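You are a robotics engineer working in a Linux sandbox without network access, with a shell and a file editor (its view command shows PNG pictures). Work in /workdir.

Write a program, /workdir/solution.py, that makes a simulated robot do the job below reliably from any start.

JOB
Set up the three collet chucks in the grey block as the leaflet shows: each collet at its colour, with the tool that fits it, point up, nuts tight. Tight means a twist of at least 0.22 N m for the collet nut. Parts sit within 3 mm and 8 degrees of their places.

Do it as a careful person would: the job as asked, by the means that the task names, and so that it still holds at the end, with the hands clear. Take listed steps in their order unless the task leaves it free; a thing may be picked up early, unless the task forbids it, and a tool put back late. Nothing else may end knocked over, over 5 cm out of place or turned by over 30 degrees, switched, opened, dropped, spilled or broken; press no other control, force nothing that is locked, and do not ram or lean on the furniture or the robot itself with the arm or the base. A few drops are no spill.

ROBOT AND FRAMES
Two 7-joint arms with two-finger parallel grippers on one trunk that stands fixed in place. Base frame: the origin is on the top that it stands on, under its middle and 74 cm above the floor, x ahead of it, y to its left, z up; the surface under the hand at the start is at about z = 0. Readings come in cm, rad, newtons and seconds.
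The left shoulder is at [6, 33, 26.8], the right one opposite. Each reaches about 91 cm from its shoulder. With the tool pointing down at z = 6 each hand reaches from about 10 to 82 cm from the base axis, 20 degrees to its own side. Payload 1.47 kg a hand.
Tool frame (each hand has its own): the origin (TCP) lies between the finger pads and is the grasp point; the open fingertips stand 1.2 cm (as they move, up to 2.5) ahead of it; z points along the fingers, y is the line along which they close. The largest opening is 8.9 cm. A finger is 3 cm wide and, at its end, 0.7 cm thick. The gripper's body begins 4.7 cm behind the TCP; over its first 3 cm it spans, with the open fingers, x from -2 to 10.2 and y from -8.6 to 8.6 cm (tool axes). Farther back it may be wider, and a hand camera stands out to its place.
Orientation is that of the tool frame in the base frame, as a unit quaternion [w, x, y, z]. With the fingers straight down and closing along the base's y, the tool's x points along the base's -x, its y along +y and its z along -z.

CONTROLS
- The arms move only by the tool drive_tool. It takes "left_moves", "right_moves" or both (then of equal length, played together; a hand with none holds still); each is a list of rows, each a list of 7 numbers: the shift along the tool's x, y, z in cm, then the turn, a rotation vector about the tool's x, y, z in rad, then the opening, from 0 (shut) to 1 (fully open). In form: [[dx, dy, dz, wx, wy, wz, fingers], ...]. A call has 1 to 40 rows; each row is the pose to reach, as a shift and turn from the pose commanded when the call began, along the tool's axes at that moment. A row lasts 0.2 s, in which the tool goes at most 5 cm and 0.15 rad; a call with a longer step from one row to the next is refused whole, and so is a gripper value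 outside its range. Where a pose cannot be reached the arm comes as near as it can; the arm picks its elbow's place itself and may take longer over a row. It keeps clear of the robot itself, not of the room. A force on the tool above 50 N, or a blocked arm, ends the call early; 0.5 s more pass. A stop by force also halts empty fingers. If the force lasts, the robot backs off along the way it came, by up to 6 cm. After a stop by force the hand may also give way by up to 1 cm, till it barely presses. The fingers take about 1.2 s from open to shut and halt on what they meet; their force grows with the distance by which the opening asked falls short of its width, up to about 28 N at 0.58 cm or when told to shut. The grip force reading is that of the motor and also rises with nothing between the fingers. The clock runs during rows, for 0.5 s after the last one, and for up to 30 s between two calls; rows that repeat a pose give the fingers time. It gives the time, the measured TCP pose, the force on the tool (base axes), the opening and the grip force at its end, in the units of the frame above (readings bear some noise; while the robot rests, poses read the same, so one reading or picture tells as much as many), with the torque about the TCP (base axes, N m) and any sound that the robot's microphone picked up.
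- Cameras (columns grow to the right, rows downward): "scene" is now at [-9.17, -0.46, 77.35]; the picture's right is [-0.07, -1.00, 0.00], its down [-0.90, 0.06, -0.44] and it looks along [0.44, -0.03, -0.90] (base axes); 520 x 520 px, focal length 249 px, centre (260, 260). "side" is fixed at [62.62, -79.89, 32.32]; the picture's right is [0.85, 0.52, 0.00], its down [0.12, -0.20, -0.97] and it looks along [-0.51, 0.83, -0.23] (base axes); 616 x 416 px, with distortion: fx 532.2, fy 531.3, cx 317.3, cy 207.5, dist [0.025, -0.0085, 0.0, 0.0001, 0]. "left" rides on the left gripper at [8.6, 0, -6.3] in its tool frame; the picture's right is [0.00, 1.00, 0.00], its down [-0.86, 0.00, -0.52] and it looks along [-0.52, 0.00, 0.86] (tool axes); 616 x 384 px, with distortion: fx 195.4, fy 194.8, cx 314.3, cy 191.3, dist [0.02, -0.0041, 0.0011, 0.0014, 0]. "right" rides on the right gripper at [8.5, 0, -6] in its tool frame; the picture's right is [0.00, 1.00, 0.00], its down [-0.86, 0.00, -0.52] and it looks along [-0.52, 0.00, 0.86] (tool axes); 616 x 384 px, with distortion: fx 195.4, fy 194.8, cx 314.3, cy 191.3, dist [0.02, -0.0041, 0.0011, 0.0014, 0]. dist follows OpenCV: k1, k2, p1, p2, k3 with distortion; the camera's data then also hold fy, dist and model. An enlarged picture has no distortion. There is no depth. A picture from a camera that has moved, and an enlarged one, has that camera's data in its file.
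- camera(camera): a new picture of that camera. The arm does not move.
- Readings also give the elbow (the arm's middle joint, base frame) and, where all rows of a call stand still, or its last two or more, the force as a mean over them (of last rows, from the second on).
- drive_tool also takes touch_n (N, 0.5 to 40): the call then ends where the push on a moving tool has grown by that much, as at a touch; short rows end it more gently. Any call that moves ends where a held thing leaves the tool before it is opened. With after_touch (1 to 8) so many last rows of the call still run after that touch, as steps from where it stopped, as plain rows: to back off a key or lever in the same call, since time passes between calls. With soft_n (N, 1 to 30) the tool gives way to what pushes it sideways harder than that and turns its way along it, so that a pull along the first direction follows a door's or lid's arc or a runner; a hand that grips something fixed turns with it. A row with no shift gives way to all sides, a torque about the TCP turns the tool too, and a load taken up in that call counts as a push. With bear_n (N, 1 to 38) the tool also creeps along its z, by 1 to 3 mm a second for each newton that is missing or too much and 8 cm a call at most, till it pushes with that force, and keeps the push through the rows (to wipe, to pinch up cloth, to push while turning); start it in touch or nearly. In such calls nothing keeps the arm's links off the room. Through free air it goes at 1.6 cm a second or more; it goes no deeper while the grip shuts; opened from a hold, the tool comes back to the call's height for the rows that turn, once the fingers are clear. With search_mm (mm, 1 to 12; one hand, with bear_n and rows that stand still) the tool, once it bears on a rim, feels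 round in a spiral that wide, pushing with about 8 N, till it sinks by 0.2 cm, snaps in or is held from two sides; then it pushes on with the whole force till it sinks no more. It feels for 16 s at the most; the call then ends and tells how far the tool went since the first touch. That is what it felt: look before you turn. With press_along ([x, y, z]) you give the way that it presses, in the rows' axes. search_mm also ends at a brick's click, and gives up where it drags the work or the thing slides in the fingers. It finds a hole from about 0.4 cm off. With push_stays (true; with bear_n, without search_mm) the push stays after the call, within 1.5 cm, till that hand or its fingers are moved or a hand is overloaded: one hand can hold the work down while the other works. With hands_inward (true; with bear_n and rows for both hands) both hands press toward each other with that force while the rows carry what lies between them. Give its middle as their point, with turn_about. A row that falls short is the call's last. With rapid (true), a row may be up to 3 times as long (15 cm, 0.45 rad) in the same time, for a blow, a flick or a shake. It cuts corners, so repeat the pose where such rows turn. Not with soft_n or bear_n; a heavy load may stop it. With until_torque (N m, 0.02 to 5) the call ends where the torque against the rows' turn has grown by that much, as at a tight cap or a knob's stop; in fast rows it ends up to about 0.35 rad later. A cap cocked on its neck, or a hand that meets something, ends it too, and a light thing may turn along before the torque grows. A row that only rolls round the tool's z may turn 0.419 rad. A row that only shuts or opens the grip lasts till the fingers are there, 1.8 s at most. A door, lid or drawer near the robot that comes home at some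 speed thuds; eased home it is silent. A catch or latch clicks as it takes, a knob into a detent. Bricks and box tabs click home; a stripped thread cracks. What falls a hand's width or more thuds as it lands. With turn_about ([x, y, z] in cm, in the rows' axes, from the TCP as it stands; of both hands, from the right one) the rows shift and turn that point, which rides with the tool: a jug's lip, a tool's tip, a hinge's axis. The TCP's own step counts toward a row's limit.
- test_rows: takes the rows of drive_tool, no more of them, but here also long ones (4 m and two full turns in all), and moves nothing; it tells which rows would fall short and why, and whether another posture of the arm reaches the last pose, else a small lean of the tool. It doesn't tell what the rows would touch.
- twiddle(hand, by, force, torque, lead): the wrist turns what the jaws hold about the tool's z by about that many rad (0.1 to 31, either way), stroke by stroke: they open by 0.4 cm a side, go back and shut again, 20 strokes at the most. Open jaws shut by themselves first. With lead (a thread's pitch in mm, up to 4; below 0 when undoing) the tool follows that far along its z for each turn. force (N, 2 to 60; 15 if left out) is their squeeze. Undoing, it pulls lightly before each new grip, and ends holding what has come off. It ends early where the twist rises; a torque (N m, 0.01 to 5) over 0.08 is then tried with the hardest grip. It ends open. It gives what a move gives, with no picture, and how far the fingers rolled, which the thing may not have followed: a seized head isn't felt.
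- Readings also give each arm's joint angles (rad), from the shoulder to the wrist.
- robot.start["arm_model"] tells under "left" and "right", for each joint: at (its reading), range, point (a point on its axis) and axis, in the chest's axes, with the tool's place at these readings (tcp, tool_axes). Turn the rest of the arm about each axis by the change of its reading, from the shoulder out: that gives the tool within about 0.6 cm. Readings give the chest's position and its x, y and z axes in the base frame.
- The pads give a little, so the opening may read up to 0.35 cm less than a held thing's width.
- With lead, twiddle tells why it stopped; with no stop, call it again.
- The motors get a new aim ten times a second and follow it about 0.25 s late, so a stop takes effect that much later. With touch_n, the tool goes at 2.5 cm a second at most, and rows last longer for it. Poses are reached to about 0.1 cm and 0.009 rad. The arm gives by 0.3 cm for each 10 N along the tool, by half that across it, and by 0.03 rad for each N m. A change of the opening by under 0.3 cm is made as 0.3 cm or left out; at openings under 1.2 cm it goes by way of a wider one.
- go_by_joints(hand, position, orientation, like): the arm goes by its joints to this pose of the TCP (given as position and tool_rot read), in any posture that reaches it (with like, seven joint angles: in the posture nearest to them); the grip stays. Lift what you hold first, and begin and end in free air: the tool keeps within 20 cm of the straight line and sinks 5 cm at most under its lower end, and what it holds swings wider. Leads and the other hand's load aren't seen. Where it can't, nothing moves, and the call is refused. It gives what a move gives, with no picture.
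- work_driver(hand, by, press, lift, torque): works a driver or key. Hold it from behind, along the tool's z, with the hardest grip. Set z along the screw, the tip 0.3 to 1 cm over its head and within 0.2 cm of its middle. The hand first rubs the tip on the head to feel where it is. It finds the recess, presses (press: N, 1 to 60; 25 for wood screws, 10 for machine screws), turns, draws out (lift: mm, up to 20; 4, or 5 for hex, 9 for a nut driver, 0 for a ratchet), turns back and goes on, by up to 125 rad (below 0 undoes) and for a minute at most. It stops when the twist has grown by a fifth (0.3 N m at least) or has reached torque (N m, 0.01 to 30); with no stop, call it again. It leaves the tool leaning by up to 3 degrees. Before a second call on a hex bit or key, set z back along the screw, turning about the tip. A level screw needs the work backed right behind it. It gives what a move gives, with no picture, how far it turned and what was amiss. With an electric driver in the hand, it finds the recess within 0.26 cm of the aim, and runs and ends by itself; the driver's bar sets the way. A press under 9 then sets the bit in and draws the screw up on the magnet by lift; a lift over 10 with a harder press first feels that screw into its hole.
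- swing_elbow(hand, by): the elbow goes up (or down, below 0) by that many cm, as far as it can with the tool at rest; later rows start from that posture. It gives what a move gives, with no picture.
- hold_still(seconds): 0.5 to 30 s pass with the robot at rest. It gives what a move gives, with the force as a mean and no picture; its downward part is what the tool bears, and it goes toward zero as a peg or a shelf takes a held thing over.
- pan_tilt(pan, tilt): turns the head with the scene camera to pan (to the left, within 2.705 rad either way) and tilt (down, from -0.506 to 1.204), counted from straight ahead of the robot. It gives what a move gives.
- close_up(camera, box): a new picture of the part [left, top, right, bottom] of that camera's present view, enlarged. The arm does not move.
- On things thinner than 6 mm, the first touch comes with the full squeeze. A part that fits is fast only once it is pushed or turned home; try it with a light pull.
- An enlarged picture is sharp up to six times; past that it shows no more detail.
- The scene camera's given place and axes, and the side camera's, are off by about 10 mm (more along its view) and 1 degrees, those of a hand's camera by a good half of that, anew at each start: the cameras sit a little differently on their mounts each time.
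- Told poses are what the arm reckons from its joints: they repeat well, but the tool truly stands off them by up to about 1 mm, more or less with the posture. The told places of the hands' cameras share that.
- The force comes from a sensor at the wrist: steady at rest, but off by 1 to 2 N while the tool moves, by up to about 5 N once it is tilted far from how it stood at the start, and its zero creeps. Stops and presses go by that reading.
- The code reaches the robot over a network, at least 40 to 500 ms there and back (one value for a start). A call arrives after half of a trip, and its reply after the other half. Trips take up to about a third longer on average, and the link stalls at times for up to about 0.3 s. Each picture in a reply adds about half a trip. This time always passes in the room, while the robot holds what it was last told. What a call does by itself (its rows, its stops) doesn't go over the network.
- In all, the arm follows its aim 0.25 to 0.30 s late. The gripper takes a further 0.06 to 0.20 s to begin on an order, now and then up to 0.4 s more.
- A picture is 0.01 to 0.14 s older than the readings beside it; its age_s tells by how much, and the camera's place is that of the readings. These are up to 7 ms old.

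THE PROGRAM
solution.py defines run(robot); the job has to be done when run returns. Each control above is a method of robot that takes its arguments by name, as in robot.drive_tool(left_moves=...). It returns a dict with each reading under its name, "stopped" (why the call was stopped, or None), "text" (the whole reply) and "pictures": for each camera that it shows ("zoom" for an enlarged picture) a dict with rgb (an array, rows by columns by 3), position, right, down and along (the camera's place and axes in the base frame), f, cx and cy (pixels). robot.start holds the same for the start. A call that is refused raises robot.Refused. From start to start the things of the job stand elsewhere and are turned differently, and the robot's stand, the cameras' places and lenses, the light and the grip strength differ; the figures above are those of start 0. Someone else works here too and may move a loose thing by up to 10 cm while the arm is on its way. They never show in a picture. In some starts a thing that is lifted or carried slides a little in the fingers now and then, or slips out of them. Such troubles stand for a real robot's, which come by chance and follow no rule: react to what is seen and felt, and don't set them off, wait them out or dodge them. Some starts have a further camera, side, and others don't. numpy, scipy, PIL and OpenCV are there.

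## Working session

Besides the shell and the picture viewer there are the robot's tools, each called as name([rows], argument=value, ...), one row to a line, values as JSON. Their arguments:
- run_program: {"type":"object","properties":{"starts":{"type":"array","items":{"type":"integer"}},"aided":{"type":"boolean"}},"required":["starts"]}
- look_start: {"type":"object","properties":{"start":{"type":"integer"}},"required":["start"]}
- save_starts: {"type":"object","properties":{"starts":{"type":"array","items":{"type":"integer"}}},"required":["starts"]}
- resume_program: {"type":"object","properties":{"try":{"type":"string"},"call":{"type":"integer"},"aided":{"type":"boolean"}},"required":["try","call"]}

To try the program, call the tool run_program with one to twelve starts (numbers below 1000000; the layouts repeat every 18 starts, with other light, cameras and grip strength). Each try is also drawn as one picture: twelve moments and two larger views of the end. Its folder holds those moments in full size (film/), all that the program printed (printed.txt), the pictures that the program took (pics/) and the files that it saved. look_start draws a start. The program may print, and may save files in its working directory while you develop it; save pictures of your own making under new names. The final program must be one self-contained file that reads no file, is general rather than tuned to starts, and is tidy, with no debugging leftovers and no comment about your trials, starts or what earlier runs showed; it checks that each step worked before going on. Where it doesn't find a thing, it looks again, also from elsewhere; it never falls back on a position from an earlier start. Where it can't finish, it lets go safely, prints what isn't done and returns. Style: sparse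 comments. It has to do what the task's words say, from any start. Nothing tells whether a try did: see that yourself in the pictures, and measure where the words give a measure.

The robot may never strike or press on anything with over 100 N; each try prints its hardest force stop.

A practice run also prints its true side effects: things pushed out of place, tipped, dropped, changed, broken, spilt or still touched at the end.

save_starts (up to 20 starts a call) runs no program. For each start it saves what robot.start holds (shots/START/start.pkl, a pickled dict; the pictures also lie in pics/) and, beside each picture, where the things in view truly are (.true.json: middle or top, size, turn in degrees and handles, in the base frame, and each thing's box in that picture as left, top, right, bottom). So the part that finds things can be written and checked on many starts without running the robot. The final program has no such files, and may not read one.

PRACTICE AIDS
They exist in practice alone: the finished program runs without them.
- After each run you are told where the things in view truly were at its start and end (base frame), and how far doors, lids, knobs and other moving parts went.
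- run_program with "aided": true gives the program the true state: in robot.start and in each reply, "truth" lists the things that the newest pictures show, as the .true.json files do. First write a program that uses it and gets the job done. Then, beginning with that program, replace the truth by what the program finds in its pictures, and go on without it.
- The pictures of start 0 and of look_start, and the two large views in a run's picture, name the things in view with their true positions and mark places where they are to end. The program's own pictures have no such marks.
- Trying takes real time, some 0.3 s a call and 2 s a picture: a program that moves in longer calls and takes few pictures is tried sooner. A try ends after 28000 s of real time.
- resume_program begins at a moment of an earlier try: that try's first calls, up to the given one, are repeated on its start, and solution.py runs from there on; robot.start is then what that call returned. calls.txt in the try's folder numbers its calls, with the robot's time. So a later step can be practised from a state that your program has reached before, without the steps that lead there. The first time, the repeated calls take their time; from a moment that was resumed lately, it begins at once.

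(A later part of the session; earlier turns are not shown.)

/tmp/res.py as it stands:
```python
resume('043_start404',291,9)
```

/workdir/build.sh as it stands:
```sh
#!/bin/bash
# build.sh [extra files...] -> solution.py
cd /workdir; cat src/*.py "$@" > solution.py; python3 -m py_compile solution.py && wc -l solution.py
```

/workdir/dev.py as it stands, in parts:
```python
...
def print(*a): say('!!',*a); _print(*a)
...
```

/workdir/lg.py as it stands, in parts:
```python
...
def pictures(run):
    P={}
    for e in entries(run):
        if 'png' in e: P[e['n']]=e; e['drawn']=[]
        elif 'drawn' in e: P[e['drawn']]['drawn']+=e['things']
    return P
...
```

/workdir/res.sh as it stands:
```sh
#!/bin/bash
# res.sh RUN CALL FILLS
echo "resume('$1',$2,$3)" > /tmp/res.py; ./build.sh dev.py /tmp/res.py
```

```bash
cd /workdir; cat > /tmp/q.py <<'EOF'
from lg import *
for run in ('043_405','043_403'):
    P=pictures(run); last=None
    for n,e in P.items():
        c=[(t['centre'],t['tilt']) for t in e.get('truth') or [] if t['name']=='red collet']
        if c and c!=last: print(run,n,e['tag'],e['calls'],c); last=c
EOF
PYTHONPATH=. python3 /tmp/q.py; grep -nE "=====|!!|DRAG|FAILED|go " runs/043_start403/say.txt | cut -c1-170 | sed -n 18,75p
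```

```text
48:[105 p24 238s] go insert left [ 22.  -10.   11.5] yaw 123 pitch -0 cost 0.0
54:[110 p26 249s] ===== fill yellow 0
55:[112 p26 251s] go look left [26.2 10.9 28.2] yaw 150 pitch 15 cost 0.2
58:[116 p27 264s] go approach left [32.   6.6  9.4] yaw 60 pitch 0 cost 0.0
63:[126 p29 284s] !! yellow: the chuck slipped out of the fingers
64:[131 p29 289s] go look left [31.1  0.1 29.4] yaw 150 pitch 0 cost 1.5
67:[135 p30 298s] go approach left [35.   9.7  3.9] yaw 159 pitch 14 cost 1.6
70:[144 p32 316s] go insert left [ 23.1 -17.5   9.3] yaw 180 pitch -59 cost 2.6
76:[151 p34 330s] go look left [ 26.3 -20.5  20.6] yaw 150 pitch -15 cost 0.5
78:[153 p35 331s] !! yellow: the chuck stands too high
83:[159 p35 339s] go approach left [ 21.8 -17.5  10.9] yaw 90 pitch 0 cost 0.0
84:[166 p35 353s] go insert left [ 21.9 -17.5  11.5] yaw 179 pitch 0 cost 0.0
90:[171 p37 367s] ===== fill red 1
91:[171 p37 367s] go approach left FAILED
92:[174 p37 373s] go approach right FAILED
93:[176 p37 374s] go approach left FAILED
94:[178 p37 376s] go approach right FAILED
95:[180 p37 377s] go approach left FAILED
96:[182 p37 378s] go approach right FAILED
97:[184 p37 380s] go approach left FAILED
98:[186 p37 381s] go approach right FAILED
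99:[192 p37 385s] go look left [ 14.4 -13.4  16.8] yaw 60 pitch 30 cost 2.9
101:[194 p38 391s] !! red: the red collet could not be gripped where it was
102:[194 p38 391s] go approach left FAILED
103:[197 p38 397s] go approach right FAILED
104:[199 p38 398s] go approach left FAILED
105:[201 p38 399s] go approach right FAILED
106:[203 p38 401s] go approach left FAILED
107:[205 p38 402s] go approach right FAILED
108:[207 p38 403s] go approach left FAILED
109:[209 p38 404s] go approach right FAILED
110:[211 p38 406s] go drag left FAILED
111:[213 p38 408s] go drag right FAILED
112:[213 p38 408s] DRAG False red collet [('red collet', [7.1, -24.9, 1.7], 0)]
113:[213 p38 408s] !! red: the red collet could not be gripped where it was
114:[217 p38 413s] go look left [19.4 -6.5 25. ] yaw 60 pitch 30 cost 2.2
117:[222 p39 421s] go look right [  4.1 -40.9  38.5] yaw 90 pitch 0 cost 2.2
119:[227 p40 428s] go look right [19.9  0.9 38.5] yaw -90 pitch 0 cost 1.6
122:[235 p41 440s] go look left [ 4.4 -9.7 28.3] yaw -90 pitch -15 cost 4.6
124:[242 p42 449s] go look right [ 24.4 -60.7  25.6] yaw 150 pitch 0 cost 0.3
126:[245 p43 454s] go look right [ 40.3 -22.4  25.2] yaw 120 pitch 30 cost 0.5
128:[249 p44 463s] go look right [ 6.7  3.9 50.1] yaw -0 pitch 15 cost 2.0
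130:[256 p45 475s] go look left [ 22.  -24.3  22. ] yaw -150 pitch -15 cost 2.5
132:[257 p46 479s] go approach left FAILED
133:[260 p46 486s] go approach right FAILED
134:[262 p46 488s] go approach left FAILED
135:[264 p46 489s] go approach right FAILED
137:[271 p46 498s] go approach left [  7.6 -22.8   4.2] yaw -105 pitch -30 cost 6.2
140:[280 p48 516s] go insert left [24.1 -2.5 13.3] yaw -180 pitch -30 cost 0.0
147:[285 p50 526s] ===== fill blue 1
148:[290 p50 534s] go approach right [ 18.9 -42.    5.1] yaw 150 pitch -30 cost 1.8
151:[299 p52 552s] go insert right [22.4 -9.7 14.2] yaw -150 pitch -30 cost 0.0
157:[304 p54 561s] ===== fill yellow 1
158:[306 p54 565s] go approach right [ 18.8 -33.5   5.1] yaw 165 pitch -30 cost 1.8
162:[314 p56 576s] !! yellow: the yellow collet slipped out of the fingers
163:[319 p56 581s] go look right [ 19.1 -31.9  29.7] yaw 180 pitch 0 cost 0.8
166:[324 p57 587s] go approach right [ 18.9 -33.1   5.1] yaw -150 pitch -40 cost 2.1
169:[333 p59 602s] go insert right [ 22.4 -16.7  14.1] yaw -120 pitch -40 cost 0.0Traceback (most recent call last):
  File "/tmp/q.py", line 1, in <module>
    from lg import *
  File "/workdir/lg.py", line 4, in <module>
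    exec(compile(_src,'/workdir/solution.py','exec'))
    ~~~~^^^^^^^^^^^^^^^^^^^^^^^^^^^^^^^^^^^^^^^^^^^^^
  File "/workdir/solution.py", line 5, in <module>
    import cv2
ModuleNotFoundError: No module named 'cv2'
```

```bash
cd /workdir; cp /tmp/q.py q.py; python3 q.py | cut -c1-150
```

```text
043_405 0 calibrate right 5 [([16.9, -23.1, 1.7], 0)]
043_405 23 look left 99 [([15.8, -29.4, 1.0], 90)]
043_405 67 free_hand right 431 [([16.0, -29.4, 12.5], 90)]
043_405 68 pick right 441 [([44.0, -7.9, 1.0], 90)]
043_405 70 look right 457 [([33.2, -0.5, 1.7], 0)]
043_405 73 insert right 470 [([26.8, -7.5, 15.4], 0)]
043_405 74 examine right 474 [([27.0, -7.6, 9.6], 0)]
043_405 78 examine right 490 [([27.0, -7.5, 9.5], 0)]
043_405 90 examine right 538 [([27.0, -7.5, 9.5], 1)]
043_403 0 calibrate right 5 [([7.1, -24.9, 1.7], 0)]
043_403 49 insert left 281 [([22.0, -2.6, 15.4], 1)]
043_403 50 examine left 285 [([22.0, -2.5, 9.6], 1)]
043_403 65 examine right 355 [([22.0, -2.5, 9.5], 0)]
043_403 77 examine right 403 [([22.0, -2.5, 9.5], 1)]
```

```bash
cd /workdir; grep -nE "=====|!!" runs/043_start409/say.txt | cut -c1-140 | tail -32; grep -nE "=====|!!" runs/043_start401/say.txt | cut -c1-140 | tail -32; grep -c REFUSED runs/043_start409/say.txt runs/043_start401/say.txt
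```

```text
92:[168 p41 399s] ===== fill blue 2
103:[184 p45 429s] ===== fill yellow 2
113:[200 p49 460s] ===== fill red 3
125:[216 p53 493s] ===== tighten red 4
131:[225 p55 587s] ===== fill blue 3
141:[241 p59 622s] ===== tighten blue 4
147:[251 p61 724s] ===== fill yellow 3
152:[265 p63 742s] !! yellow: the nut slipped out of the fingers
159:[283 p66 766s] !! yellow: the nut slipped out of the fingers
176:[313 p73 814s] !! yellow: the nut stands too high
189:[335 p77 856s] !! yellow: the nut stands too high
202:[357 p81 892s] !! yellow: the nut stands too high
215:[380 p85 929s] !! yellow: the nut stands too high
228:[401 p89 960s] !! yellow: the nut stands too high
229:[401 p89 960s] ===== fill yellow 3
230:[401 p89 960s] !! yellow: the nut could not be gripped where it was
233:[411 p89 978s] !! yellow: the nut slipped out of the fingers
239:[424 p92 994s] !! yellow: the nut stands too high
252:[445 p96 1031s] !! yellow: the nut stands too high
265:[467 p100 1065s] !! yellow: the nut stands too high
278:[488 p104 1100s] !! yellow: the nut stands too high
279:[488 p104 1100s] !! yellow: the nut could not be gripped where it was
280:[488 p104 1100s] ===== fill yellow 3
293:[509 p108 1136s] !! yellow: the nut stands too high
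309:[535 p113 1213s] !! yellow: the nut stands too high
322:[557 p117 1254s] !! yellow: the nut stands too high
335:[578 p121 1289s] !! yellow: the nut stands too high
336:[578 p121 1289s] !! yellow: the nut could not be gripped where it was
349:[600 p125 1323s] !! yellow: the nut stands too high
362:[622 p129 1359s] !! yellow: the nut stands too high
363:[622 p129 1359s] !! Stopped: the nut could not be set in at yellow.
364:[624 p129 1363s] !! Not done: nut at yellow, tightening at yellow.
135:[247 p54 561s] ===== fill yellow 2
146:[263 p58 593s] ===== fill red 3
151:[273 p60 608s] !! red: the nut slipped out of the fingers
161:[292 p64 645s] ===== tighten red 4
168:[303 p66 768s] ===== fill blue 3
181:[326 p70 822s] ===== tighten blue 4
188:[337 p72 937s] ===== fill yellow 3
196:[350 p74 976s] !! yellow: the nut has to be taken anew for the yellow place
202:[354 p75 983s] !! yellow: the nut slipped out of the fingers
211:[371 p78 1008s] !! yellow: the nut slipped out of the fingers
230:[401 p85 1056s] !! yellow: the nut stands too high
246:[426 p90 1128s] !! yellow: the nut stands too high
260:[448 p94 1204s] !! yellow: the nut stands too high
274:[471 p98 1274s] !! yellow: the nut stands too high
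275:[471 p98 1274s] ===== fill yellow 3
288:[492 p102 1309s] !! yellow: the nut stands too high
289:[492 p102 1309s] !! yellow: the nut could not be gripped where it was
302:[513 p106 1347s] !! yellow: the nut stands too high
316:[536 p110 1424s] !! yellow: the nut stands too high
330:[559 p114 1501s] !! yellow: the nut stands too high
344:[584 p118 1580s] !! yellow: the nut stands too high
345:[584 p118 1580s] !! yellow: the nut could not be gripped where it was
346:[584 p118 1580s] ===== fill yellow 3
375:[618 p124 1741s] !! yellow: the nut stands too high
389:[641 p128 1820s] !! yellow: the nut stands too high
403:[663 p132 1898s] !! yellow: the nut stands too high
416:[685 p136 1942s] !! yellow: the nut stands too high
417:[685 p136 1942s] !! yellow: the nut could not be gripped where it was
430:[709 p140 1981s] !! yellow: the nut stands too high
444:[731 p144 2061s] !! yellow: the nut stands too high
445:[731 p144 2061s] !! Stopped: the nut could not be set in at yellow.
446:[734 p144 2067s] !! Not done: nut at yellow, tightening at yellow.
runs/043_start409/say.txt:0
runs/043_start401/say.txt:0
```

```bash
cd /workdir; ./res.sh 043_start409 401 9
```

```text
2303 solution.py
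```

resume_program(try="043_start409", call=401, aided=true)

```text
start 409: the program ran to its end; ended at 1289 s after 68 calls; force stops 0; side effects: none; picture: runs/045_start409/film.png
truly, at the start (base frame, cm): collet chuck middle [43.1, 21.8, 4.8], turned -163.0 degrees; red collet middle [16.6, -25.7, 1.7], turned -105.0 degrees; gold drill middle [42.1, -28.1, 4.9], turned -100.0 degrees; collet chuck middle [35.8, 22.7, 4.8], turned 84.0 degrees; blue collet middle [31.9, -26.1, 1.7], turned -31.0 degrees; silver reamer middle [41.3, -32.8, 4.9], turned -100.0 degrees; collet chuck middle [41.0, 4.5, 4.8], turned -133.0 degrees; yellow collet middle [16.8, -12.7, 1.7], turned 119.0 degrees; black tap middle [42.9, -23.4, 4.9], turned -100.0 degrees; collet nut middle [37.3, -15.4, 1.0], turned 122.0 degrees; collet nut middle [26.2, -30.3, 1.0], turned -60.0 degrees; collet nut middle [19.5, -46.6, 1.0], turned -19.0 degrees; chuck carrier block middle [30.5, 24.0, 2.7], turned -90.0 degrees; collet chuck leaflet middle [62.9, -15.2, 13.3], turned -93.0 degrees; drill block middle [42.1, -28.1, 1.5], turned -100.0 degrees
truly, at the end (base frame, cm): collet chuck middle [27.0, -12.5, 5.4], turned -92.0 degrees; red collet middle [27.0, 2.5, 9.5], turned -99.0 degrees; gold drill middle [27.1, 2.5, 11.0], turned -107.0 degrees; collet chuck middle [27.0, -5.0, 5.4], turned 90.0 degrees; blue collet middle [27.0, -5.0, 9.5], turned 1.0 degrees; silver reamer middle [26.9, -5.0, 11.0], turned -62.0 degrees; collet chuck middle [27.0, 2.5, 5.4], turned -92.0 degrees; yellow collet middle [27.0, -12.5, 9.5], turned 113.0 degrees; black tap middle [27.0, -12.4, 11.0], turned -101.0 degrees; collet nut middle [27.0, 2.5, 10.6],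 turned 108.0 degrees; collet nut middle [27.0, -5.0, 10.6], turned -42.0 degrees; collet nut middle [27.0, -12.5, 10.6], turned -55.0 degrees
yellow: the nut could not be gripped where it was
yellow: the nut slipped out of the fingers
yellow: the nut stands too high
yellow: the nut has to be taken anew for the yellow place
All three chucks are set up.
```

```bash
cd /workdir; cut -c1-200 runs/045_start409/say.txt | head -70
```

```text
[401 p-1 832s] ===== fill yellow 3
[401 p-1 832s] !! yellow: the nut could not be gripped where it was
[403 p-1 836s] go approach right [ 27.1 -12.4  14.2] yaw 75 pitch 0 cost 0.0
[408 p-1 847s] STOPPED drive_tool stopped in row 6 (right hand): the held thing left the tool; the commanded pose is now the measured one 3.6 0.0
[409 p-1 848s] !! yellow: the nut slipped out of the fingers
[413 p0 853s]  SIGHT False nut sup 0.63 dz 3.59 true-est [ 0.02  0.21 -0.33] tilt 179/180.0
[415 p0 855s] go look right [ 31.2 -15.   22.1] yaw 150 pitch -15 cost 2.0
[417 p1 861s]  SIGHT False nut sup 0.62 dz 3.23 true-est [-0.01  0.02  0.04] tilt 179/180.0
[420 p1 865s] go look right [24.7 -8.2 22.1] yaw -60 pitch -15 cost 0.5
[421 p2 866s]  SIGHT False nut sup 0.65 dz 3.17 true-est [-0.02  0.1   0.09] tilt 179/180.0
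[421 p2 866s] !! yellow: the nut stands too high
[421 p2 873s] go approach right FAILED
[423 p2 886s] go approach left FAILED
[428 p2 907s] go approach left [ 25.9 -12.4  14.2] yaw 180 pitch 60 cost 1.9
[433 p2 918s] go insert left FAILED
[433 p2 918s] !! yellow: the nut has to be taken anew for the yellow place
[434 p3 919s]  fit nut sup 0.62 foot [ 26.69 -12.36  20.2 ] d [ 0.46 -0.01 -0.68] deg [ 0.5 -7.4  0.9]
[434 p3 921s]  fit nut sup 0.59 foot [ 27.24 -12.36  19.13] d [ 0.21 -0.01  0.11] deg [  0.  -18.1   0.4]
[434 p3 921s]  GRIP prior true-est [-0.07 -0.07 -0.25] tilt 179/179.8 | post true-est [-0.39 -0.07  0.47] tilt 179/172.6
[436 p3 929s] go free_hand left [44.   5.3  3. ] yaw -90 pitch -23 cost 4.0
[437 p3 936s]  feel False tcp [44.    5.25  3.11] foot [44.    4.97  2.18] F [-0.3, -0.3, -0.2] w 3.76
[441 p3 942s] go approach left [44.   2.3  3.1] yaw -90 pitch 30 cost 2.3
[443 p4 944s]  refine grey block sup 0.99 [27.35 -4.67 -0.  ] 
[443 p4 944s] observe eye [44.  7. 24.] missing []
[445 p5 947s]  refine nut sup 0.99 [44.59  4.76  1.88] true-est [ 0.02 -0.04  0.02] tilt 90/89.9
[450 p5 959s] go insert left [ 28.2 -12.2  13.8] yaw -168 pitch -60 cost 0.0
[451 p6 960s]  fit nut sup 0.67 foot [ 26.77 -12.59  18.97] d [-0.2   0.06  0.22] deg [-0.2  0.4  0.3]
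[451 p6 961s]  fit nut sup 0.80 foot [ 26.8  -12.57  18.94] d [-0.54  0.03 -0.01] deg [-0.3  1.8  0.5]
[451 p6 961s]  GRIP prior true-est [-0.03  0.02 -0.07] tilt 0/0.3 | post true-est [-0.04  0.02 -0.11] tilt 0/0.3
[451 p6 961s]  fit stack sup 0.65 foot [ 26.88 -12.45  -0.  ] d [-0.17 -0.    0.  ] deg [0.  0.  0.7]
[452 p6 969s]  feel False tcp [ 28.23 -12.23  12.73] foot [ 27.04 -12.48  10.01] F [-0.1, -1.3, 0.0] w 3.76
[455 p7 973s]  SIGHT True nut sup 0.79 dz 0.08 true-est [-0.15 -0.05 -0.06] tilt 0/0.0
[455 p7 973s] ===== tighten yellow 4
[457 p7 977s] go twist left [ 27.  -12.4  13. ] yaw 90 pitch 0 cost 0.0
[459 p8 978s]  fit stack sup 0.84 foot [ 27.   -12.49  -0.  ] d [-0.03 -0.07  0.  ] deg [ 0.   0.  -1.3]
[461 p8 1067s] twiddle [27.03, -12.46, 12.59] -2.557 52] fingers rolled: 17.977 strokes: 7
[462 p8 1099s] STOPPED twiddle the twist at the wrist rose to the torque asked for 5.63 8.88
[462 p8 1099s] twiddle [27.02, -12.46, 12.61] -0.496 52] fingers rolled: 0.733 strokes: 3 stopped: the twist at the wrist rose to the torque asked for
[465 p9 1103s]  SIGHT False nut sup 0.83 dz 0.08 true-est [ 0.03  0.01 -0.08] tilt 0/0.0
[467 p9 1108s] !! All three chucks are set up.
[467 p9 1108s] end
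```

```bash
cd /workdir; ./build.sh dev.py
```

```text
2302 solution.py
```

run_program(starts=[411,413,414,415,416,417,418,419,420,421,422,423], aided=true)

```text
start 411: the program ran to its end; ended at 1000 s after 292 calls; force stops 0; side effects: none; picture: runs/046_start411/film.png
truly, at the start (base frame, cm): collet chuck middle [51.3, 21.5, 4.8], turned 57.0 degrees; red collet middle [17.3, -16.3, 1.7], turned -145.0 degrees; gold drill middle [45.4, -27.4, 4.9], turned -76.0 degrees; collet chuck middle [40.9, 8.0, 4.8], turned -153.0 degrees; blue collet middle [32.6, -40.3, 1.7], turned -168.0 degrees; silver reamer middle [46.5, -32.1, 4.9], turned -76.0 degrees; collet chuck middle [33.2, 6.0, 4.8], turned -135.0 degrees; yellow collet middle [16.1, -23.6, 1.7], turned 78.0 degrees; black tap middle [44.2, -22.8, 4.9], turned -76.0 degrees; collet nut middle [39.1, -12.9, 1.0], turned -103.0 degrees; collet nut middle [34.3, -29.0, 1.0], turned -70.0 degrees; collet nut middle [18.0, -35.2, 1.0], turned 30.0 degrees; collet chuck leaflet middle [62.6, -13.9, 13.3], turned -85.0 degrees; chuck carrier block middle [30.5, 24.0, 2.7], turned -90.0 degrees; drill block middle [45.4, -27.4, 1.5], turned -76.0 degrees
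truly, at the end (base frame, cm): collet chuck middle [27.0, -12.5, 5.4], turned 88.0 degrees; red collet middle [27.0, 2.5, 9.5], turned -127.0 degrees; gold drill middle [27.0, 2.5, 11.0], turned -32.0 degrees; collet chuck middle [27.0, -5.0, 5.4], turned 88.0 degrees; blue collet middle [27.0, -4.9, 9.5], turned -122.0 degrees; silver reamer middle [27.1, -4.9, 11.0], turned -33.0 degrees; collet chuck middle [27.0, 2.5, 5.4], turned 88.0 degrees; yellow collet middle [27.0, -12.5, 9.5], turned 84.0 degrees; black tap middle [27.0, -12.5, 11.0], turned -55.0 degrees; collet nut middle [27.0, -5.0, 10.6], turned -90.0 degrees; collet nut middle [27.0, 2.5, 10.6], turned -56.0 degrees; collet nut middle [27.0, -12.6, 10.6], turned 43.0 degrees
red: the nut is not where it was
blue: the nut slipped out of the fingers
All three chucks are set up.

start 413: the program ran to its end; ended at 878 s after 283 calls; force stops 0; side effects: none; picture: runs/046_start413/film.png
truly, at the start (base frame, cm): collet chuck middle [22.4, 23.9, 4.8], turned -51.0 degrees; red collet middle [29.5, -41.2, 1.7], turned -3.0 degrees; gold drill middle [44.0, -37.5, 4.9], turned -94.0 degrees; collet chuck middle [43.8, 20.3, 4.8], turned 2.0 degrees; blue collet middle [26.7, -49.0, 1.7], turned -92.0 degrees; silver reamer middle [43.7, -42.3, 4.9], turned -94.0 degrees; collet chuck middle [45.0, 6.7, 4.8], turned -51.0 degrees; yellow collet middle [34.6, -18.9, 1.7], turned -37.0 degrees; black tap middle [44.4, -32.7, 4.9], turned -94.0 degrees; collet nut middle [38.7, -26.3, 1.0], turned -12.0 degrees; collet nut middle [35.8, -34.9, 1.0], turned 30.0 degrees; collet nut middle [24.5, -56.1, 1.0], turned -79.0 degrees; chuck carrier block middle [30.5, 14.0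, 2.7], turned -90.0 degrees; collet chuck leaflet middle [64.6, -11.1, 13.3], turned -88.0 degrees; drill block middle [44.0, -37.5, 1.5], turned -94.0 degrees
truly, at the end (base frame, cm): collet chuck middle [27.0, -15.0, 5.4], turned -92.0 degrees; red collet middle [27.0, -7.5, 9.5], turned 88.0 degrees; gold drill middle [26.9, -7.6, 11.0], turned -43.0 degrees; collet chuck middle [27.0, -22.5, 5.4], turned -91.0 degrees; blue collet middle [27.0, -15.0, 9.5], turned 18.0 degrees; silver reamer middle [27.0, -15.0, 11.0], turned -47.0 degrees; collet chuck middle [27.0, -7.5, 5.4], turned -89.0 degrees; yellow collet middle [27.0, -22.5, 9.5], turned -40.0 degrees; black tap middle [26.9, -22.5, 11.0], turned -61.0 degrees; collet nut middle [27.0, -7.5, 10.6], turned 62.0 degrees; collet nut middle [27.0, -15.0, 10.6], turned 42.0 degrees; collet nut middle [27.0, -22.5, 10.6], turned -36.0 degrees
All three chucks are set up.

start 414: the program ran to its end; ended at 1004 s after 323 calls; force stops 0; side effects: none; picture: runs/046_start414/film.png
truly, at the start (base frame, cm): collet chuck middle [14.3, 20.5, 4.8], turned -136.0 degrees; red collet middle [25.8, -27.1, 1.7], turned 135.0 degrees; gold drill middle [45.8, -33.2, 4.9], turned -95.0 degrees; collet chuck middle [22.0, 19.7, 4.8], turned 158.0 degrees; blue collet middle [19.3, -36.3, 1.7], turned 56.0 degrees; silver reamer middle [45.3, -37.9, 4.9], turned -95.0 degrees; collet chuck middle [20.7, 10.9, 2.2], turned 33.0 degrees; yellow collet middle [7.5, -14.3, 1.7], turned 96.0 degrees; black tap middle [46.2, -28.4, 4.9], turned -95.0 degrees; collet nut middle [17.9, -19.4, 1.0], turned 176.0 degrees; collet nut middle [37.6, -26.4, 1.0], turned 49.0 degrees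; collet nut middle [28.3, -34.3, 1.0], turned -47.0 degrees; collet chuck leaflet middle [53.6, 1.2, 13.3], turned -106.0 degrees; chuck carrier block middle [30.5, 24.0, 2.7], turned -90.0 degrees; drill block middle [45.8, -33.2, 1.5], turned -95.0 degrees
truly, at the end (base frame, cm): collet chuck middle [27.0, -12.5, 5.4], turned -92.0 degrees; red collet middle [27.0, 2.5, 9.5], turned 134.0 degrees; gold drill middle [27.0, 2.5, 11.0], turned -40.0 degrees; collet chuck middle [27.0, -5.0, 5.4], turned 88.0 degrees; blue collet middle [27.1, -5.0, 9.5], turned 178.0 degrees; silver reamer middle [27.1, -5.1, 11.0], turned -42.0 degrees; collet chuck middle [27.0, 2.5, 5.4], turned -92.0 degrees; yellow collet middle [27.0, -12.4, 9.5], turned 95.0 degrees; black tap middle [27.0, -12.4, 11.0], turned -77.0 degrees; collet nut middle [27.0, 2.5, 10.6], turned -154.0 degrees; collet nut middle [27.0, -5.0, 10.6], turned 63.0 degrees; collet nut middle [27.0, -12.4, 10.6], turned -17.0 degrees
red: the chuck stands too high
blue: the blue collet is not where it was
All three chucks are set up.

start 415: the program ran to its end; ended at 947 s after 291 calls; force stops 0; side effects: none; picture: runs/046_start415/film.png
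truly, at the start (base frame, cm): collet chuck middle [19.3, 34.7, 4.8], turned -175.0 degrees; red collet middle [6.0, -10.2, 1.7], turned 57.0 degrees; gold drill middle [47.7, -18.7, 4.9], turned -107.0 degrees; collet chuck middle [43.6, 24.6, 4.8], turned 170.0 degrees; blue collet middle [6.9, -22.0, 1.7], turned -61.0 degrees; silver reamer middle [46.3, -23.3, 4.9], turned -107.0 degrees; collet chuck middle [36.9, 25.8, 4.8], turned 82.0 degrees; yellow collet middle [14.8, -7.9, 1.7], turned 5.0 degrees; black tap middle [49.1, -14.1, 4.9], turned -107.0 degrees; collet nut middle [40.9, -5.6, 1.0], turned 135.0 degrees; collet nut middle [26.7, -21.3, 1.0], turned -102.0 degrees; collet nut middle [38.9, -19.3, 1.0], turned 171.0 degrees; chuck carrier block middle [30.5, 34.0, 2.7], turned -90.0 degrees; collet chuck leaflet middle [61.0, 17.9, 13.3], turned -96.0 degrees; drill block middle [47.7, -18.7, 1.5], turned -107.0 degrees
truly, at the end (base frame, cm): collet chuck middle [27.0, -2.5, 5.4], turned 88.0 degrees; red collet middle [27.0, 12.5, 9.5], turned 88.0 degrees; gold drill middle [27.0, 12.5, 11.0], turned -43.0 degrees; collet chuck middle [27.0, 5.0, 5.4], turned 88.0 degrees; blue collet middle [27.0, 5.1, 9.5], turned 59.0 degrees; silver reamer middle [27.0, 5.1, 11.0], turned -66.0 degrees; collet chuck middle [27.0, 12.5, 5.4], turned 88.0 degrees; yellow collet middle [27.0, -2.6, 9.5], turned 21.0 degrees; black tap middle [27.0, -2.6, 11.0], turned -120.0 degrees; collet nut middle [27.0, 12.5, 10.6], turned 152.0 degrees; collet nut middle [27.0, 5.0, 10.6], turned -58.0 degrees; collet nut middle [27.0, -2.5, 10.6], turned -136.0 degrees
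yellow: the nut is not where it was
All three chucks are set up.

start 416: the program ran to its end; ended at 960 s after 282 calls; force stops 0; side effects: none; picture: runs/046_start416/film.png
truly, at the start (base frame, cm): collet chuck middle [39.8, 11.4, 4.8], turned 152.0 degrees; red collet middle [16.6, -33.8, 1.7], turned -151.0 degrees; gold drill middle [40.3, -37.9, 4.9], turned -92.0 degrees; collet chuck middle [18.9, 9.3, 5.4], turned -72.0 degrees; blue collet middle [15.9, -46.7, 1.7], turned 11.0 degrees; silver reamer middle [40.1, -42.7, 4.9], turned -92.0 degrees; collet chuck middle [40.4, 0.4, 4.8], turned -152.0 degrees; yellow collet middle [17.8, -25.7, 1.7], turned -82.0 degrees; black tap middle [40.4, -33.1, 4.9], turned -92.0 degrees; collet nut middle [46.9, -32.0, 1.0], turned 82.0 degrees; collet nut middle [23.0, -40.0, 1.0], turned -89.0 degrees; collet nut middle [47.9, -58.5, 1.0], turned 149.0 degrees; drill block middle [40.3, -37.9, 1.5], turned -92.0 degrees; collet chuck leaflet middle [64.8, -21.8, 13.3], turned -91.0 degrees; chuck carrier block middle [18.9, 9.3, 2.7], turned -72.0 degrees
truly, at the end (base frame, cm): collet chuck middle [27.0, -27.5, 5.4], turned 88.0 degrees; red collet middle [27.0, -12.5, 9.5], turned -109.0 degrees; gold drill middle [27.1, -12.5, 11.0], turned -50.0 degrees; collet chuck middle [27.0, -20.0, 5.4], turned -92.0 degrees; blue collet middle [27.0, -20.0, 9.5], turned 84.0 degrees; silver reamer middle [27.0, -20.0, 11.0], turned -47.0 degrees; collet chuck middle [27.0, -12.5, 5.4], turned 88.0 degrees; yellow collet middle [27.0, -27.5, 9.5], turned 178.0 degrees; black tap middle [27.0, -27.5, 11.0], turned -76.0 degrees; collet nut middle [27.0, -20.0, 10.6], turned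 83.0 degrees; collet nut middle [27.0, -12.5, 10.6], turned -56.0 degrees; collet nut middle [27.0, -27.5, 10.6], turned 151.0 degrees
All three chucks are set up.

start 417: the program ran to its end; ended at 1068 s after 301 calls; force stops 0; side effects: none; picture: runs/046_start417/film.png
truly, at the start (base frame, cm): collet chuck middle [13.0, -1.0, 4.8], turned -78.0 degrees; red collet middle [10.4, -43.0, 1.7], turned -157.0 degrees; gold drill middle [41.1, -53.5, 4.9], turned -84.0 degrees; collet chuck middle [43.3, -5.3, 4.8], turned 174.0 degrees; blue collet middle [2.4, -60.3, 1.7], turned 170.0 degrees; silver reamer middle [41.6, -58.2, 4.9], turned -84.0 degrees; collet chuck middle [39.1, -22.6, 4.8], turned 92.0 degrees; yellow collet middle [17.1, -41.1, 1.7], turned -111.0 degrees; black tap middle [40.6, -48.7, 4.9], turned -84.0 degrees; collet nut middle [29.7, -37.3, 1.0], turned -92.0 degrees; collet nut middle [33.3, -57.8, 1.0], turned 2.0 degrees; collet nut middle [38.7, -66.2, 1.0], turned -124.0 degrees; chuck carrier block middle [25.5, -1.0, 2.7], turned -90.0 degrees; collet chuck leaflet middle [57.5, -37.7, 13.3], turned -86.0 degrees
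truly, at the end (base frame, cm): collet chuck middle [22.0, -30.0, 5.4], turned -92.0 degrees; red collet middle [22.1, -22.4, 9.5], turned -90.0 degrees; gold drill middle [22.1, -22.4, 11.0], turned -45.0 degrees; collet chuck middle [22.0, -37.5, 5.4], turned -92.0 degrees; blue collet middle [22.0, -29.9, 9.5], turned 38.0 degrees; silver reamer middle [22.1, -29.9, 11.0], turned -80.0 degrees; collet chuck middle [22.0, -22.5, 5.4], turned -91.0 degrees; yellow collet middle [22.1, -37.5, 9.5], turned -62.0 degrees; black tap middle [22.1, -37.5, 11.0], turned -90.0 degrees; collet nut middle [22.0, -22.4, 10.6], turned -43.0 degrees; collet nut middle [22.0, -30.0, 10.6], turned -3.0 degrees; collet nut middle [22.0, -37.5, 10.6], turned -87.0 degrees
All three chucks are set up.

start 418: the program ran to its end; ended at 1018 s after 334 calls; force stops 0; side effects: none; picture: runs/046_start418/film.png
truly, at the start (base frame, cm): collet chuck middle [47.1, 5.4, 4.8], turned 158.0 degrees; red collet middle [13.0, -49.7, 1.7], turned -122.0 degrees; gold drill middle [44.3, -54.2, 4.9], turned -103.0 degrees; collet chuck middle [28.6, 5.1, 2.2], turned -72.0 degrees; blue collet middle [35.0, -56.5, 1.7], turned 89.0 degrees; silver reamer middle [43.2, -58.9, 4.9], turned -103.0 degrees; collet chuck middle [26.4, -4.9, 2.2], turned 56.0 degrees; yellow collet middle [34.8, -41.6, 1.7], turned 64.0 degrees; black tap middle [45.3, -49.5, 4.9], turned -103.0 degrees; collet nut middle [17.5, -39.9, 1.0], turned -19.0 degrees; collet nut middle [31.9, -50.6, 1.0], turned -83.0 degrees; collet nut middle [40.4, -66.3, 1.0], turned -118.0 degrees; collet chuck leaflet middle [57.6, -23.9, 13.3], turned -92.0 degrees; chuck carrier block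 middle [17.9, 7.5, 2.7], turned -68.0 degrees
truly, at the end (base frame, cm): collet chuck middle [27.0, -32.5, 5.4], turned 88.0 degrees; red collet middle [27.0, -17.5, 9.5], turned -56.0 degrees; gold drill middle [27.0, -17.5, 11.0], turned -50.0 degrees; collet chuck middle [27.0, -25.0, 5.4], turned 88.0 degrees; blue collet middle [27.0, -25.0, 9.5], turned 148.0 degrees; silver reamer middle [27.0, -25.0, 11.0], turned -46.0 degrees; collet chuck middle [27.0, -17.5, 5.4], turned -92.0 degrees; yellow collet middle [27.0, -32.5, 9.5], turned 162.0 degrees; black tap middle [27.0, -32.5, 11.0], turned 122.0 degrees; collet nut middle [27.0, -25.0, 10.6], turned 31.0 degrees; collet nut middle [27.0, -17.5, 10.6], turned -32.0 degrees; collet nut middle [27.0, -32.5, 10.6], turned -109.0 degrees
yellow: the black tap slipped out of the fingers
yellow: the black tap stands too high
yellow: the fingers did not close on the black tap
red: the nut slipped out of the fingers
blue: the nut slipped out of the fingers
All three chucks are set up.

start 419: the program ran to its end; ended at 1231 s after 390 calls; force stops 0; side effects: none; picture: runs/046_start419/film.png
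truly, at the start (base frame, cm): collet chuck middle [45.9, 39.1, 4.8], turned 90.0 degrees; red collet middle [12.5, -11.8, 1.7], turned 147.0 degrees; gold drill middle [43.5, -8.2, 4.9], turned -67.0 degrees; collet chuck middle [22.5, 28.6, 5.4], turned -119.0 degrees; blue collet middle [5.3, -15.5, 1.7], turned -155.0 degrees; silver reamer middle [45.4, -12.6, 4.9], turned -67.0 degrees; collet chuck middle [45.6, 17.8, 4.8], turned -77.0 degrees; yellow collet middle [27.9, -18.2, 1.7], turned 37.0 degrees; black tap middle [41.6, -3.8, 4.9], turned -67.0 degrees; collet nut middle [33.1, -11.7, 1.0], turned -6.0 degrees; collet nut middle [33.7, -23.4, 1.0], turned -108.0 degrees; collet nut middle [19.2, -30.1, 1.0], turned -32.0 degrees; collet chuck leaflet middle [59.7, 9.9, 13.3], turned -90.0 degrees; drill block middle [43.5, -8.2, 1.5], turned -67.0 degrees; chuck carrier block middle [22.5, 28.6, 2.7], turned -119.0 degrees
truly, at the end (base frame, cm): collet chuck middle [27.0, -2.5, 5.4], turned 88.0 degrees; red collet middle [27.0, 12.5, 9.5], turned -152.0 degrees; gold drill middle [27.0, 12.5, 11.0], turned -30.0 degrees; collet chuck middle [27.0, 12.5, 5.4], turned -91.0 degrees; blue collet middle [26.9, 4.9, 9.5], turned -62.0 degrees; silver reamer middle [26.9, 4.9, 11.0], turned -40.0 degrees; collet chuck middle [27.0, 5.0, 5.4], turned -92.0 degrees; yellow collet middle [27.0, -2.5, 9.5], turned 73.0 degrees; black tap middle [27.0, -2.4, 11.0], turned -62.0 degrees; collet nut middle [27.0, 12.5, 10.6], turned 27.0 degrees; collet nut middle [27.0, 5.0, 10.6], turned -75.0 degrees; collet nut middle [27.0, -2.5, 10.6], turned 18.0 degrees
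blue: the blue collet slipped out of the fingers
blue: the blue collet has to be taken anew for the blue place
blue: the silver reamer slipped out of the fingers
yellow: the nut slipped out of the fingers
yellow: a part has been moved
yellow: the nut has to be taken anew for the yellow place
All three chucks are set up.

start 420: the program ran to its end; ended at 987 s after 305 calls; force stops 0; side effects: none; picture: runs/046_start420/film.png
truly, at the start (base frame, cm): collet chuck middle [14.9, 21.7, 2.1], turned -119.0 degrees; red collet middle [17.6, -40.6, 1.7], turned 27.0 degrees; gold drill middle [36.7, -33.1, 4.9], turned -72.0 degrees; collet chuck middle [28.4, 6.3, 4.8], turned 23.0 degrees; blue collet middle [17.5, -50.2, 1.7], turned -7.0 degrees; silver reamer middle [38.2, -37.7, 4.9], turned -72.0 degrees; collet chuck middle [32.0, -7.5, 4.8], turned -98.0 degrees; yellow collet middle [4.2, -19.7, 1.7], turned 110.0 degrees; black tap middle [35.2, -28.5, 4.9], turned -72.0 degrees; collet nut middle [28.0, -32.7, 1.0], turned 98.0 degrees; collet nut middle [22.9, -40.7, 1.0], turned -6.0 degrees; collet nut middle [26.7, -52.7, 1.0], turned 160.0 degrees; drill block middle [36.7, -33.1, 1.5], turned -72.0 degrees; collet chuck leaflet middle [55.5, -12.3, 13.3], turned -97.0 degrees; chuck carrier block middle [15.4, 7.4, 2.7], turned -81.0 degrees
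truly, at the end (base frame, cm): collet chuck middle [22.0, -27.5, 5.4], turned -92.0 degrees; red collet middle [21.9, -12.5, 9.5], turned 86.0 degrees; gold drill middle [21.9, -12.5, 11.0], turned -32.0 degrees; collet chuck middle [22.0, -20.0, 5.4], turned -92.0 degrees; blue collet middle [22.1, -20.0, 9.5], turned 58.0 degrees; silver reamer middle [22.1, -20.0, 11.0], turned -11.0 degrees; collet chuck middle [22.0, -12.5, 5.4], turned -92.0 degrees; yellow collet middle [22.0, -27.4, 9.5], turned 50.0 degrees; black tap middle [22.0, -27.4, 11.0], turned -48.0 degrees; collet nut middle [22.0, -12.5, 10.6], turned 128.0 degrees; collet nut middle [22.0, -20.0, 10.6], turned 43.0 degrees; collet nut middle [22.0, -27.5, 10.6], turned -152.0 degrees
red: the chuck is not where it was
All three chucks are set up.

start 421: the program ran to its end; ended at 1077 s after 356 calls; force stops 0; side effects: none; picture: runs/046_start421/film.png
truly, at the start (base frame, cm): collet chuck middle [37.6, 27.7, 4.8], turned 177.0 degrees; red collet middle [7.1, -24.9, 1.7], turned -93.0 degrees; gold drill middle [39.4, -39.2, 4.9], turned -101.0 degrees; collet chuck middle [32.1, 6.2, 4.8], turned -87.0 degrees; blue collet middle [18.5, -41.9, 1.7], turned 134.0 degrees; silver reamer middle [38.5, -43.9, 4.9], turned -101.0 degrees; collet chuck middle [18.7, 8.4, 2.2], turned -98.0 degrees; yellow collet middle [18.2, -33.4, 1.7], turned -15.0 degrees; black tap middle [40.4, -34.5, 4.9], turned -101.0 degrees; collet nut middle [33.0, -24.3, 1.0], turned 175.0 degrees; collet nut middle [26.4, -31.7, 1.0], turned 99.0 degrees; collet nut middle [33.0, -54.7, 1.0], turned 42.0 degrees; chuck carrier block middle [25.5, 19.0, 2.7], turned -90.0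 degrees; collet chuck leaflet middle [58.0, -7.7, 13.3], turned -92.0 degrees
truly, at the end (base frame, cm): collet chuck middle [22.0, -17.5, 5.4], turned -92.0 degrees; gold drill middle [22.0, -2.5, 11.0], turned -47.0 degrees; collet chuck middle [22.0, -10.0, 5.4], turned -92.0 degrees; blue collet middle [22.0, -10.0, 9.5], turned -170.0 degrees; silver reamer middle [22.0, -9.9, 11.0], turned -59.0 degrees; collet chuck middle [22.0, -2.5, 5.4], turned 88.0 degrees; yellow collet middle [22.0, -17.5, 9.5], turned 13.0 degrees; black tap middle [22.0, -17.5, 11.0], turned -63.0 degrees; collet nut middle [22.0, -2.5, 10.6], turned -167.0 degrees; collet nut middle [22.0, -10.0, 10.6], turned 122.0 degrees; collet nut middle [22.0, -17.5, 10.6], turned 88.0 degrees
red: the chuck stands too high
All three chucks are set up.

start 422: the program ran to its end; ended at 887 s after 298 calls; force stops 0; side effects: none; picture: runs/046_start422/film.png
truly, at the start (base frame, cm): collet chuck middle [37.3, 25.8, 4.8], turned 168.0 degrees; red collet middle [35.2, -32.2, 1.7], turned -137.0 degrees; gold drill middle [44.5, -28.1, 4.9], turned -102.0 degrees; collet chuck middle [35.4, 17.1, 4.8], turned -130.0 degrees; blue collet middle [18.1, -45.6, 1.7], turned -76.0 degrees; silver reamer middle [43.5, -32.8, 4.9], turned -102.0 degrees; collet chuck middle [24.9, 5.1, 5.4], turned -95.0 degrees; yellow collet middle [17.4, -28.6, 1.7], turned 61.0 degrees; black tap middle [45.5, -23.4, 4.9], turned -102.0 degrees; collet nut middle [34.5, -21.3, 1.0], turned 95.0 degrees; collet nut middle [28.5, -39.0, 1.0], turned 122.0 degrees; collet nut middle [37.5, -53.5, 1.0], turned -64.0 degrees; chuck carrier block middle [25.5, 11.9, 2.7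], turned -95.0 degrees; collet chuck leaflet middle [60.2, -19.0, 13.3], turned -91.0 degrees; drill block middle [44.5, -28.1, 1.5], turned -102.0 degrees
truly, at the end (base frame, cm): collet chuck middle [27.0, -22.5, 5.4], turned 88.0 degrees; red collet middle [27.0, -7.5, 9.5], turned -91.0 degrees; gold drill middle [27.0, -7.5, 11.0], turned -62.0 degrees; collet chuck middle [27.0, -15.0, 5.4], turned -92.0 degrees; blue collet middle [27.0, -15.0, 9.5], turned -19.0 degrees; silver reamer middle [27.0, -15.0, 11.0], turned -79.0 degrees; collet chuck middle [27.0, -7.5, 5.4], turned -92.0 degrees; yellow collet middle [27.0, -22.4, 9.5], turned 58.0 degrees; black tap middle [27.0, -22.4, 11.0], turned -91.0 degrees; collet nut middle [27.0, -7.5, 10.6], turned 98.0 degrees; collet nut middle [27.0, -15.0, 10.6], turned 152.0 degrees; collet nut middle [27.0, -22.5, 10.6], turned -34.0 degrees
All three chucks are set up.

start 423: the program ran to its end; ended at 983 s after 330 calls; force stops 0; side effects: none; picture: runs/046_start423/film.png
truly, at the start (base frame, cm): collet chuck middle [13.2, 24.1, 4.8], turned 143.0 degrees; red collet middle [16.9, -23.1, 1.7], turned -3.0 degrees; gold drill middle [48.5, -31.4, 4.9], turned -95.0 degrees; collet chuck middle [47.1, 5.6, 4.8], turned 12.0 degrees; blue collet middle [27.7, -43.0, 1.7], turned -162.0 degrees; silver reamer middle [48.1, -36.2, 4.9], turned -95.0 degrees; collet chuck middle [38.5, 2.5, 4.8], turned 135.0 degrees; yellow collet middle [19.8, -29.1, 1.7], turned 45.0 degrees; black tap middle [48.9, -26.7, 4.9], turned -95.0 degrees; collet nut middle [36.4, -27.0, 1.0], turned 30.0 degrees; collet nut middle [41.6, -39.1, 1.0], turned -99.0 degrees; collet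 nut middle [23.0, -52.6, 1.0], turned -126.0 degrees; drill block middle [48.5, -31.4, 1.5], turned -95.0 degrees; chuck carrier block middle [30.5, 14.0, 2.7], turned -90.0 degrees; collet chuck leaflet middle [64.6, -10.1, 13.3], turned -91.0 degrees
truly, at the end (base frame, cm): collet chuck middle [27.0, -22.5, 5.4], turned -92.0 degrees; red collet middle [27.0, -7.5, 9.5], turned -1.0 degrees; gold drill middle [27.0, -7.5, 11.0], turned -75.0 degrees; collet chuck middle [27.0, -7.5, 5.4], turned 88.0 degrees; blue collet middle [27.0, -15.0, 9.5], turned -137.0 degrees; silver reamer middle [27.1, -15.0, 11.0], turned -77.0 degrees; collet chuck middle [27.0, -15.0, 5.4], turned 89.0 degrees; yellow collet middle [27.0, -22.4, 9.5], turned 59.0 degrees; black tap middle [27.0, -22.5, 11.0], turned -106.0 degrees; collet nut middle [27.0, -7.5, 10.6], turned 75.0 degrees; collet nut middle [27.0, -22.5, 10.6], turned -93.0 degrees; collet nut middle [27.0, -15.0, 10.6], turned -61.0 degrees
red: the chuck slipped out of the fingers
yellow: the chuck slipped out of the fingers
yellow: the yellow collet is not where it was
blue: the nut slipped out of the fingers
All three chucks are set up.
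```

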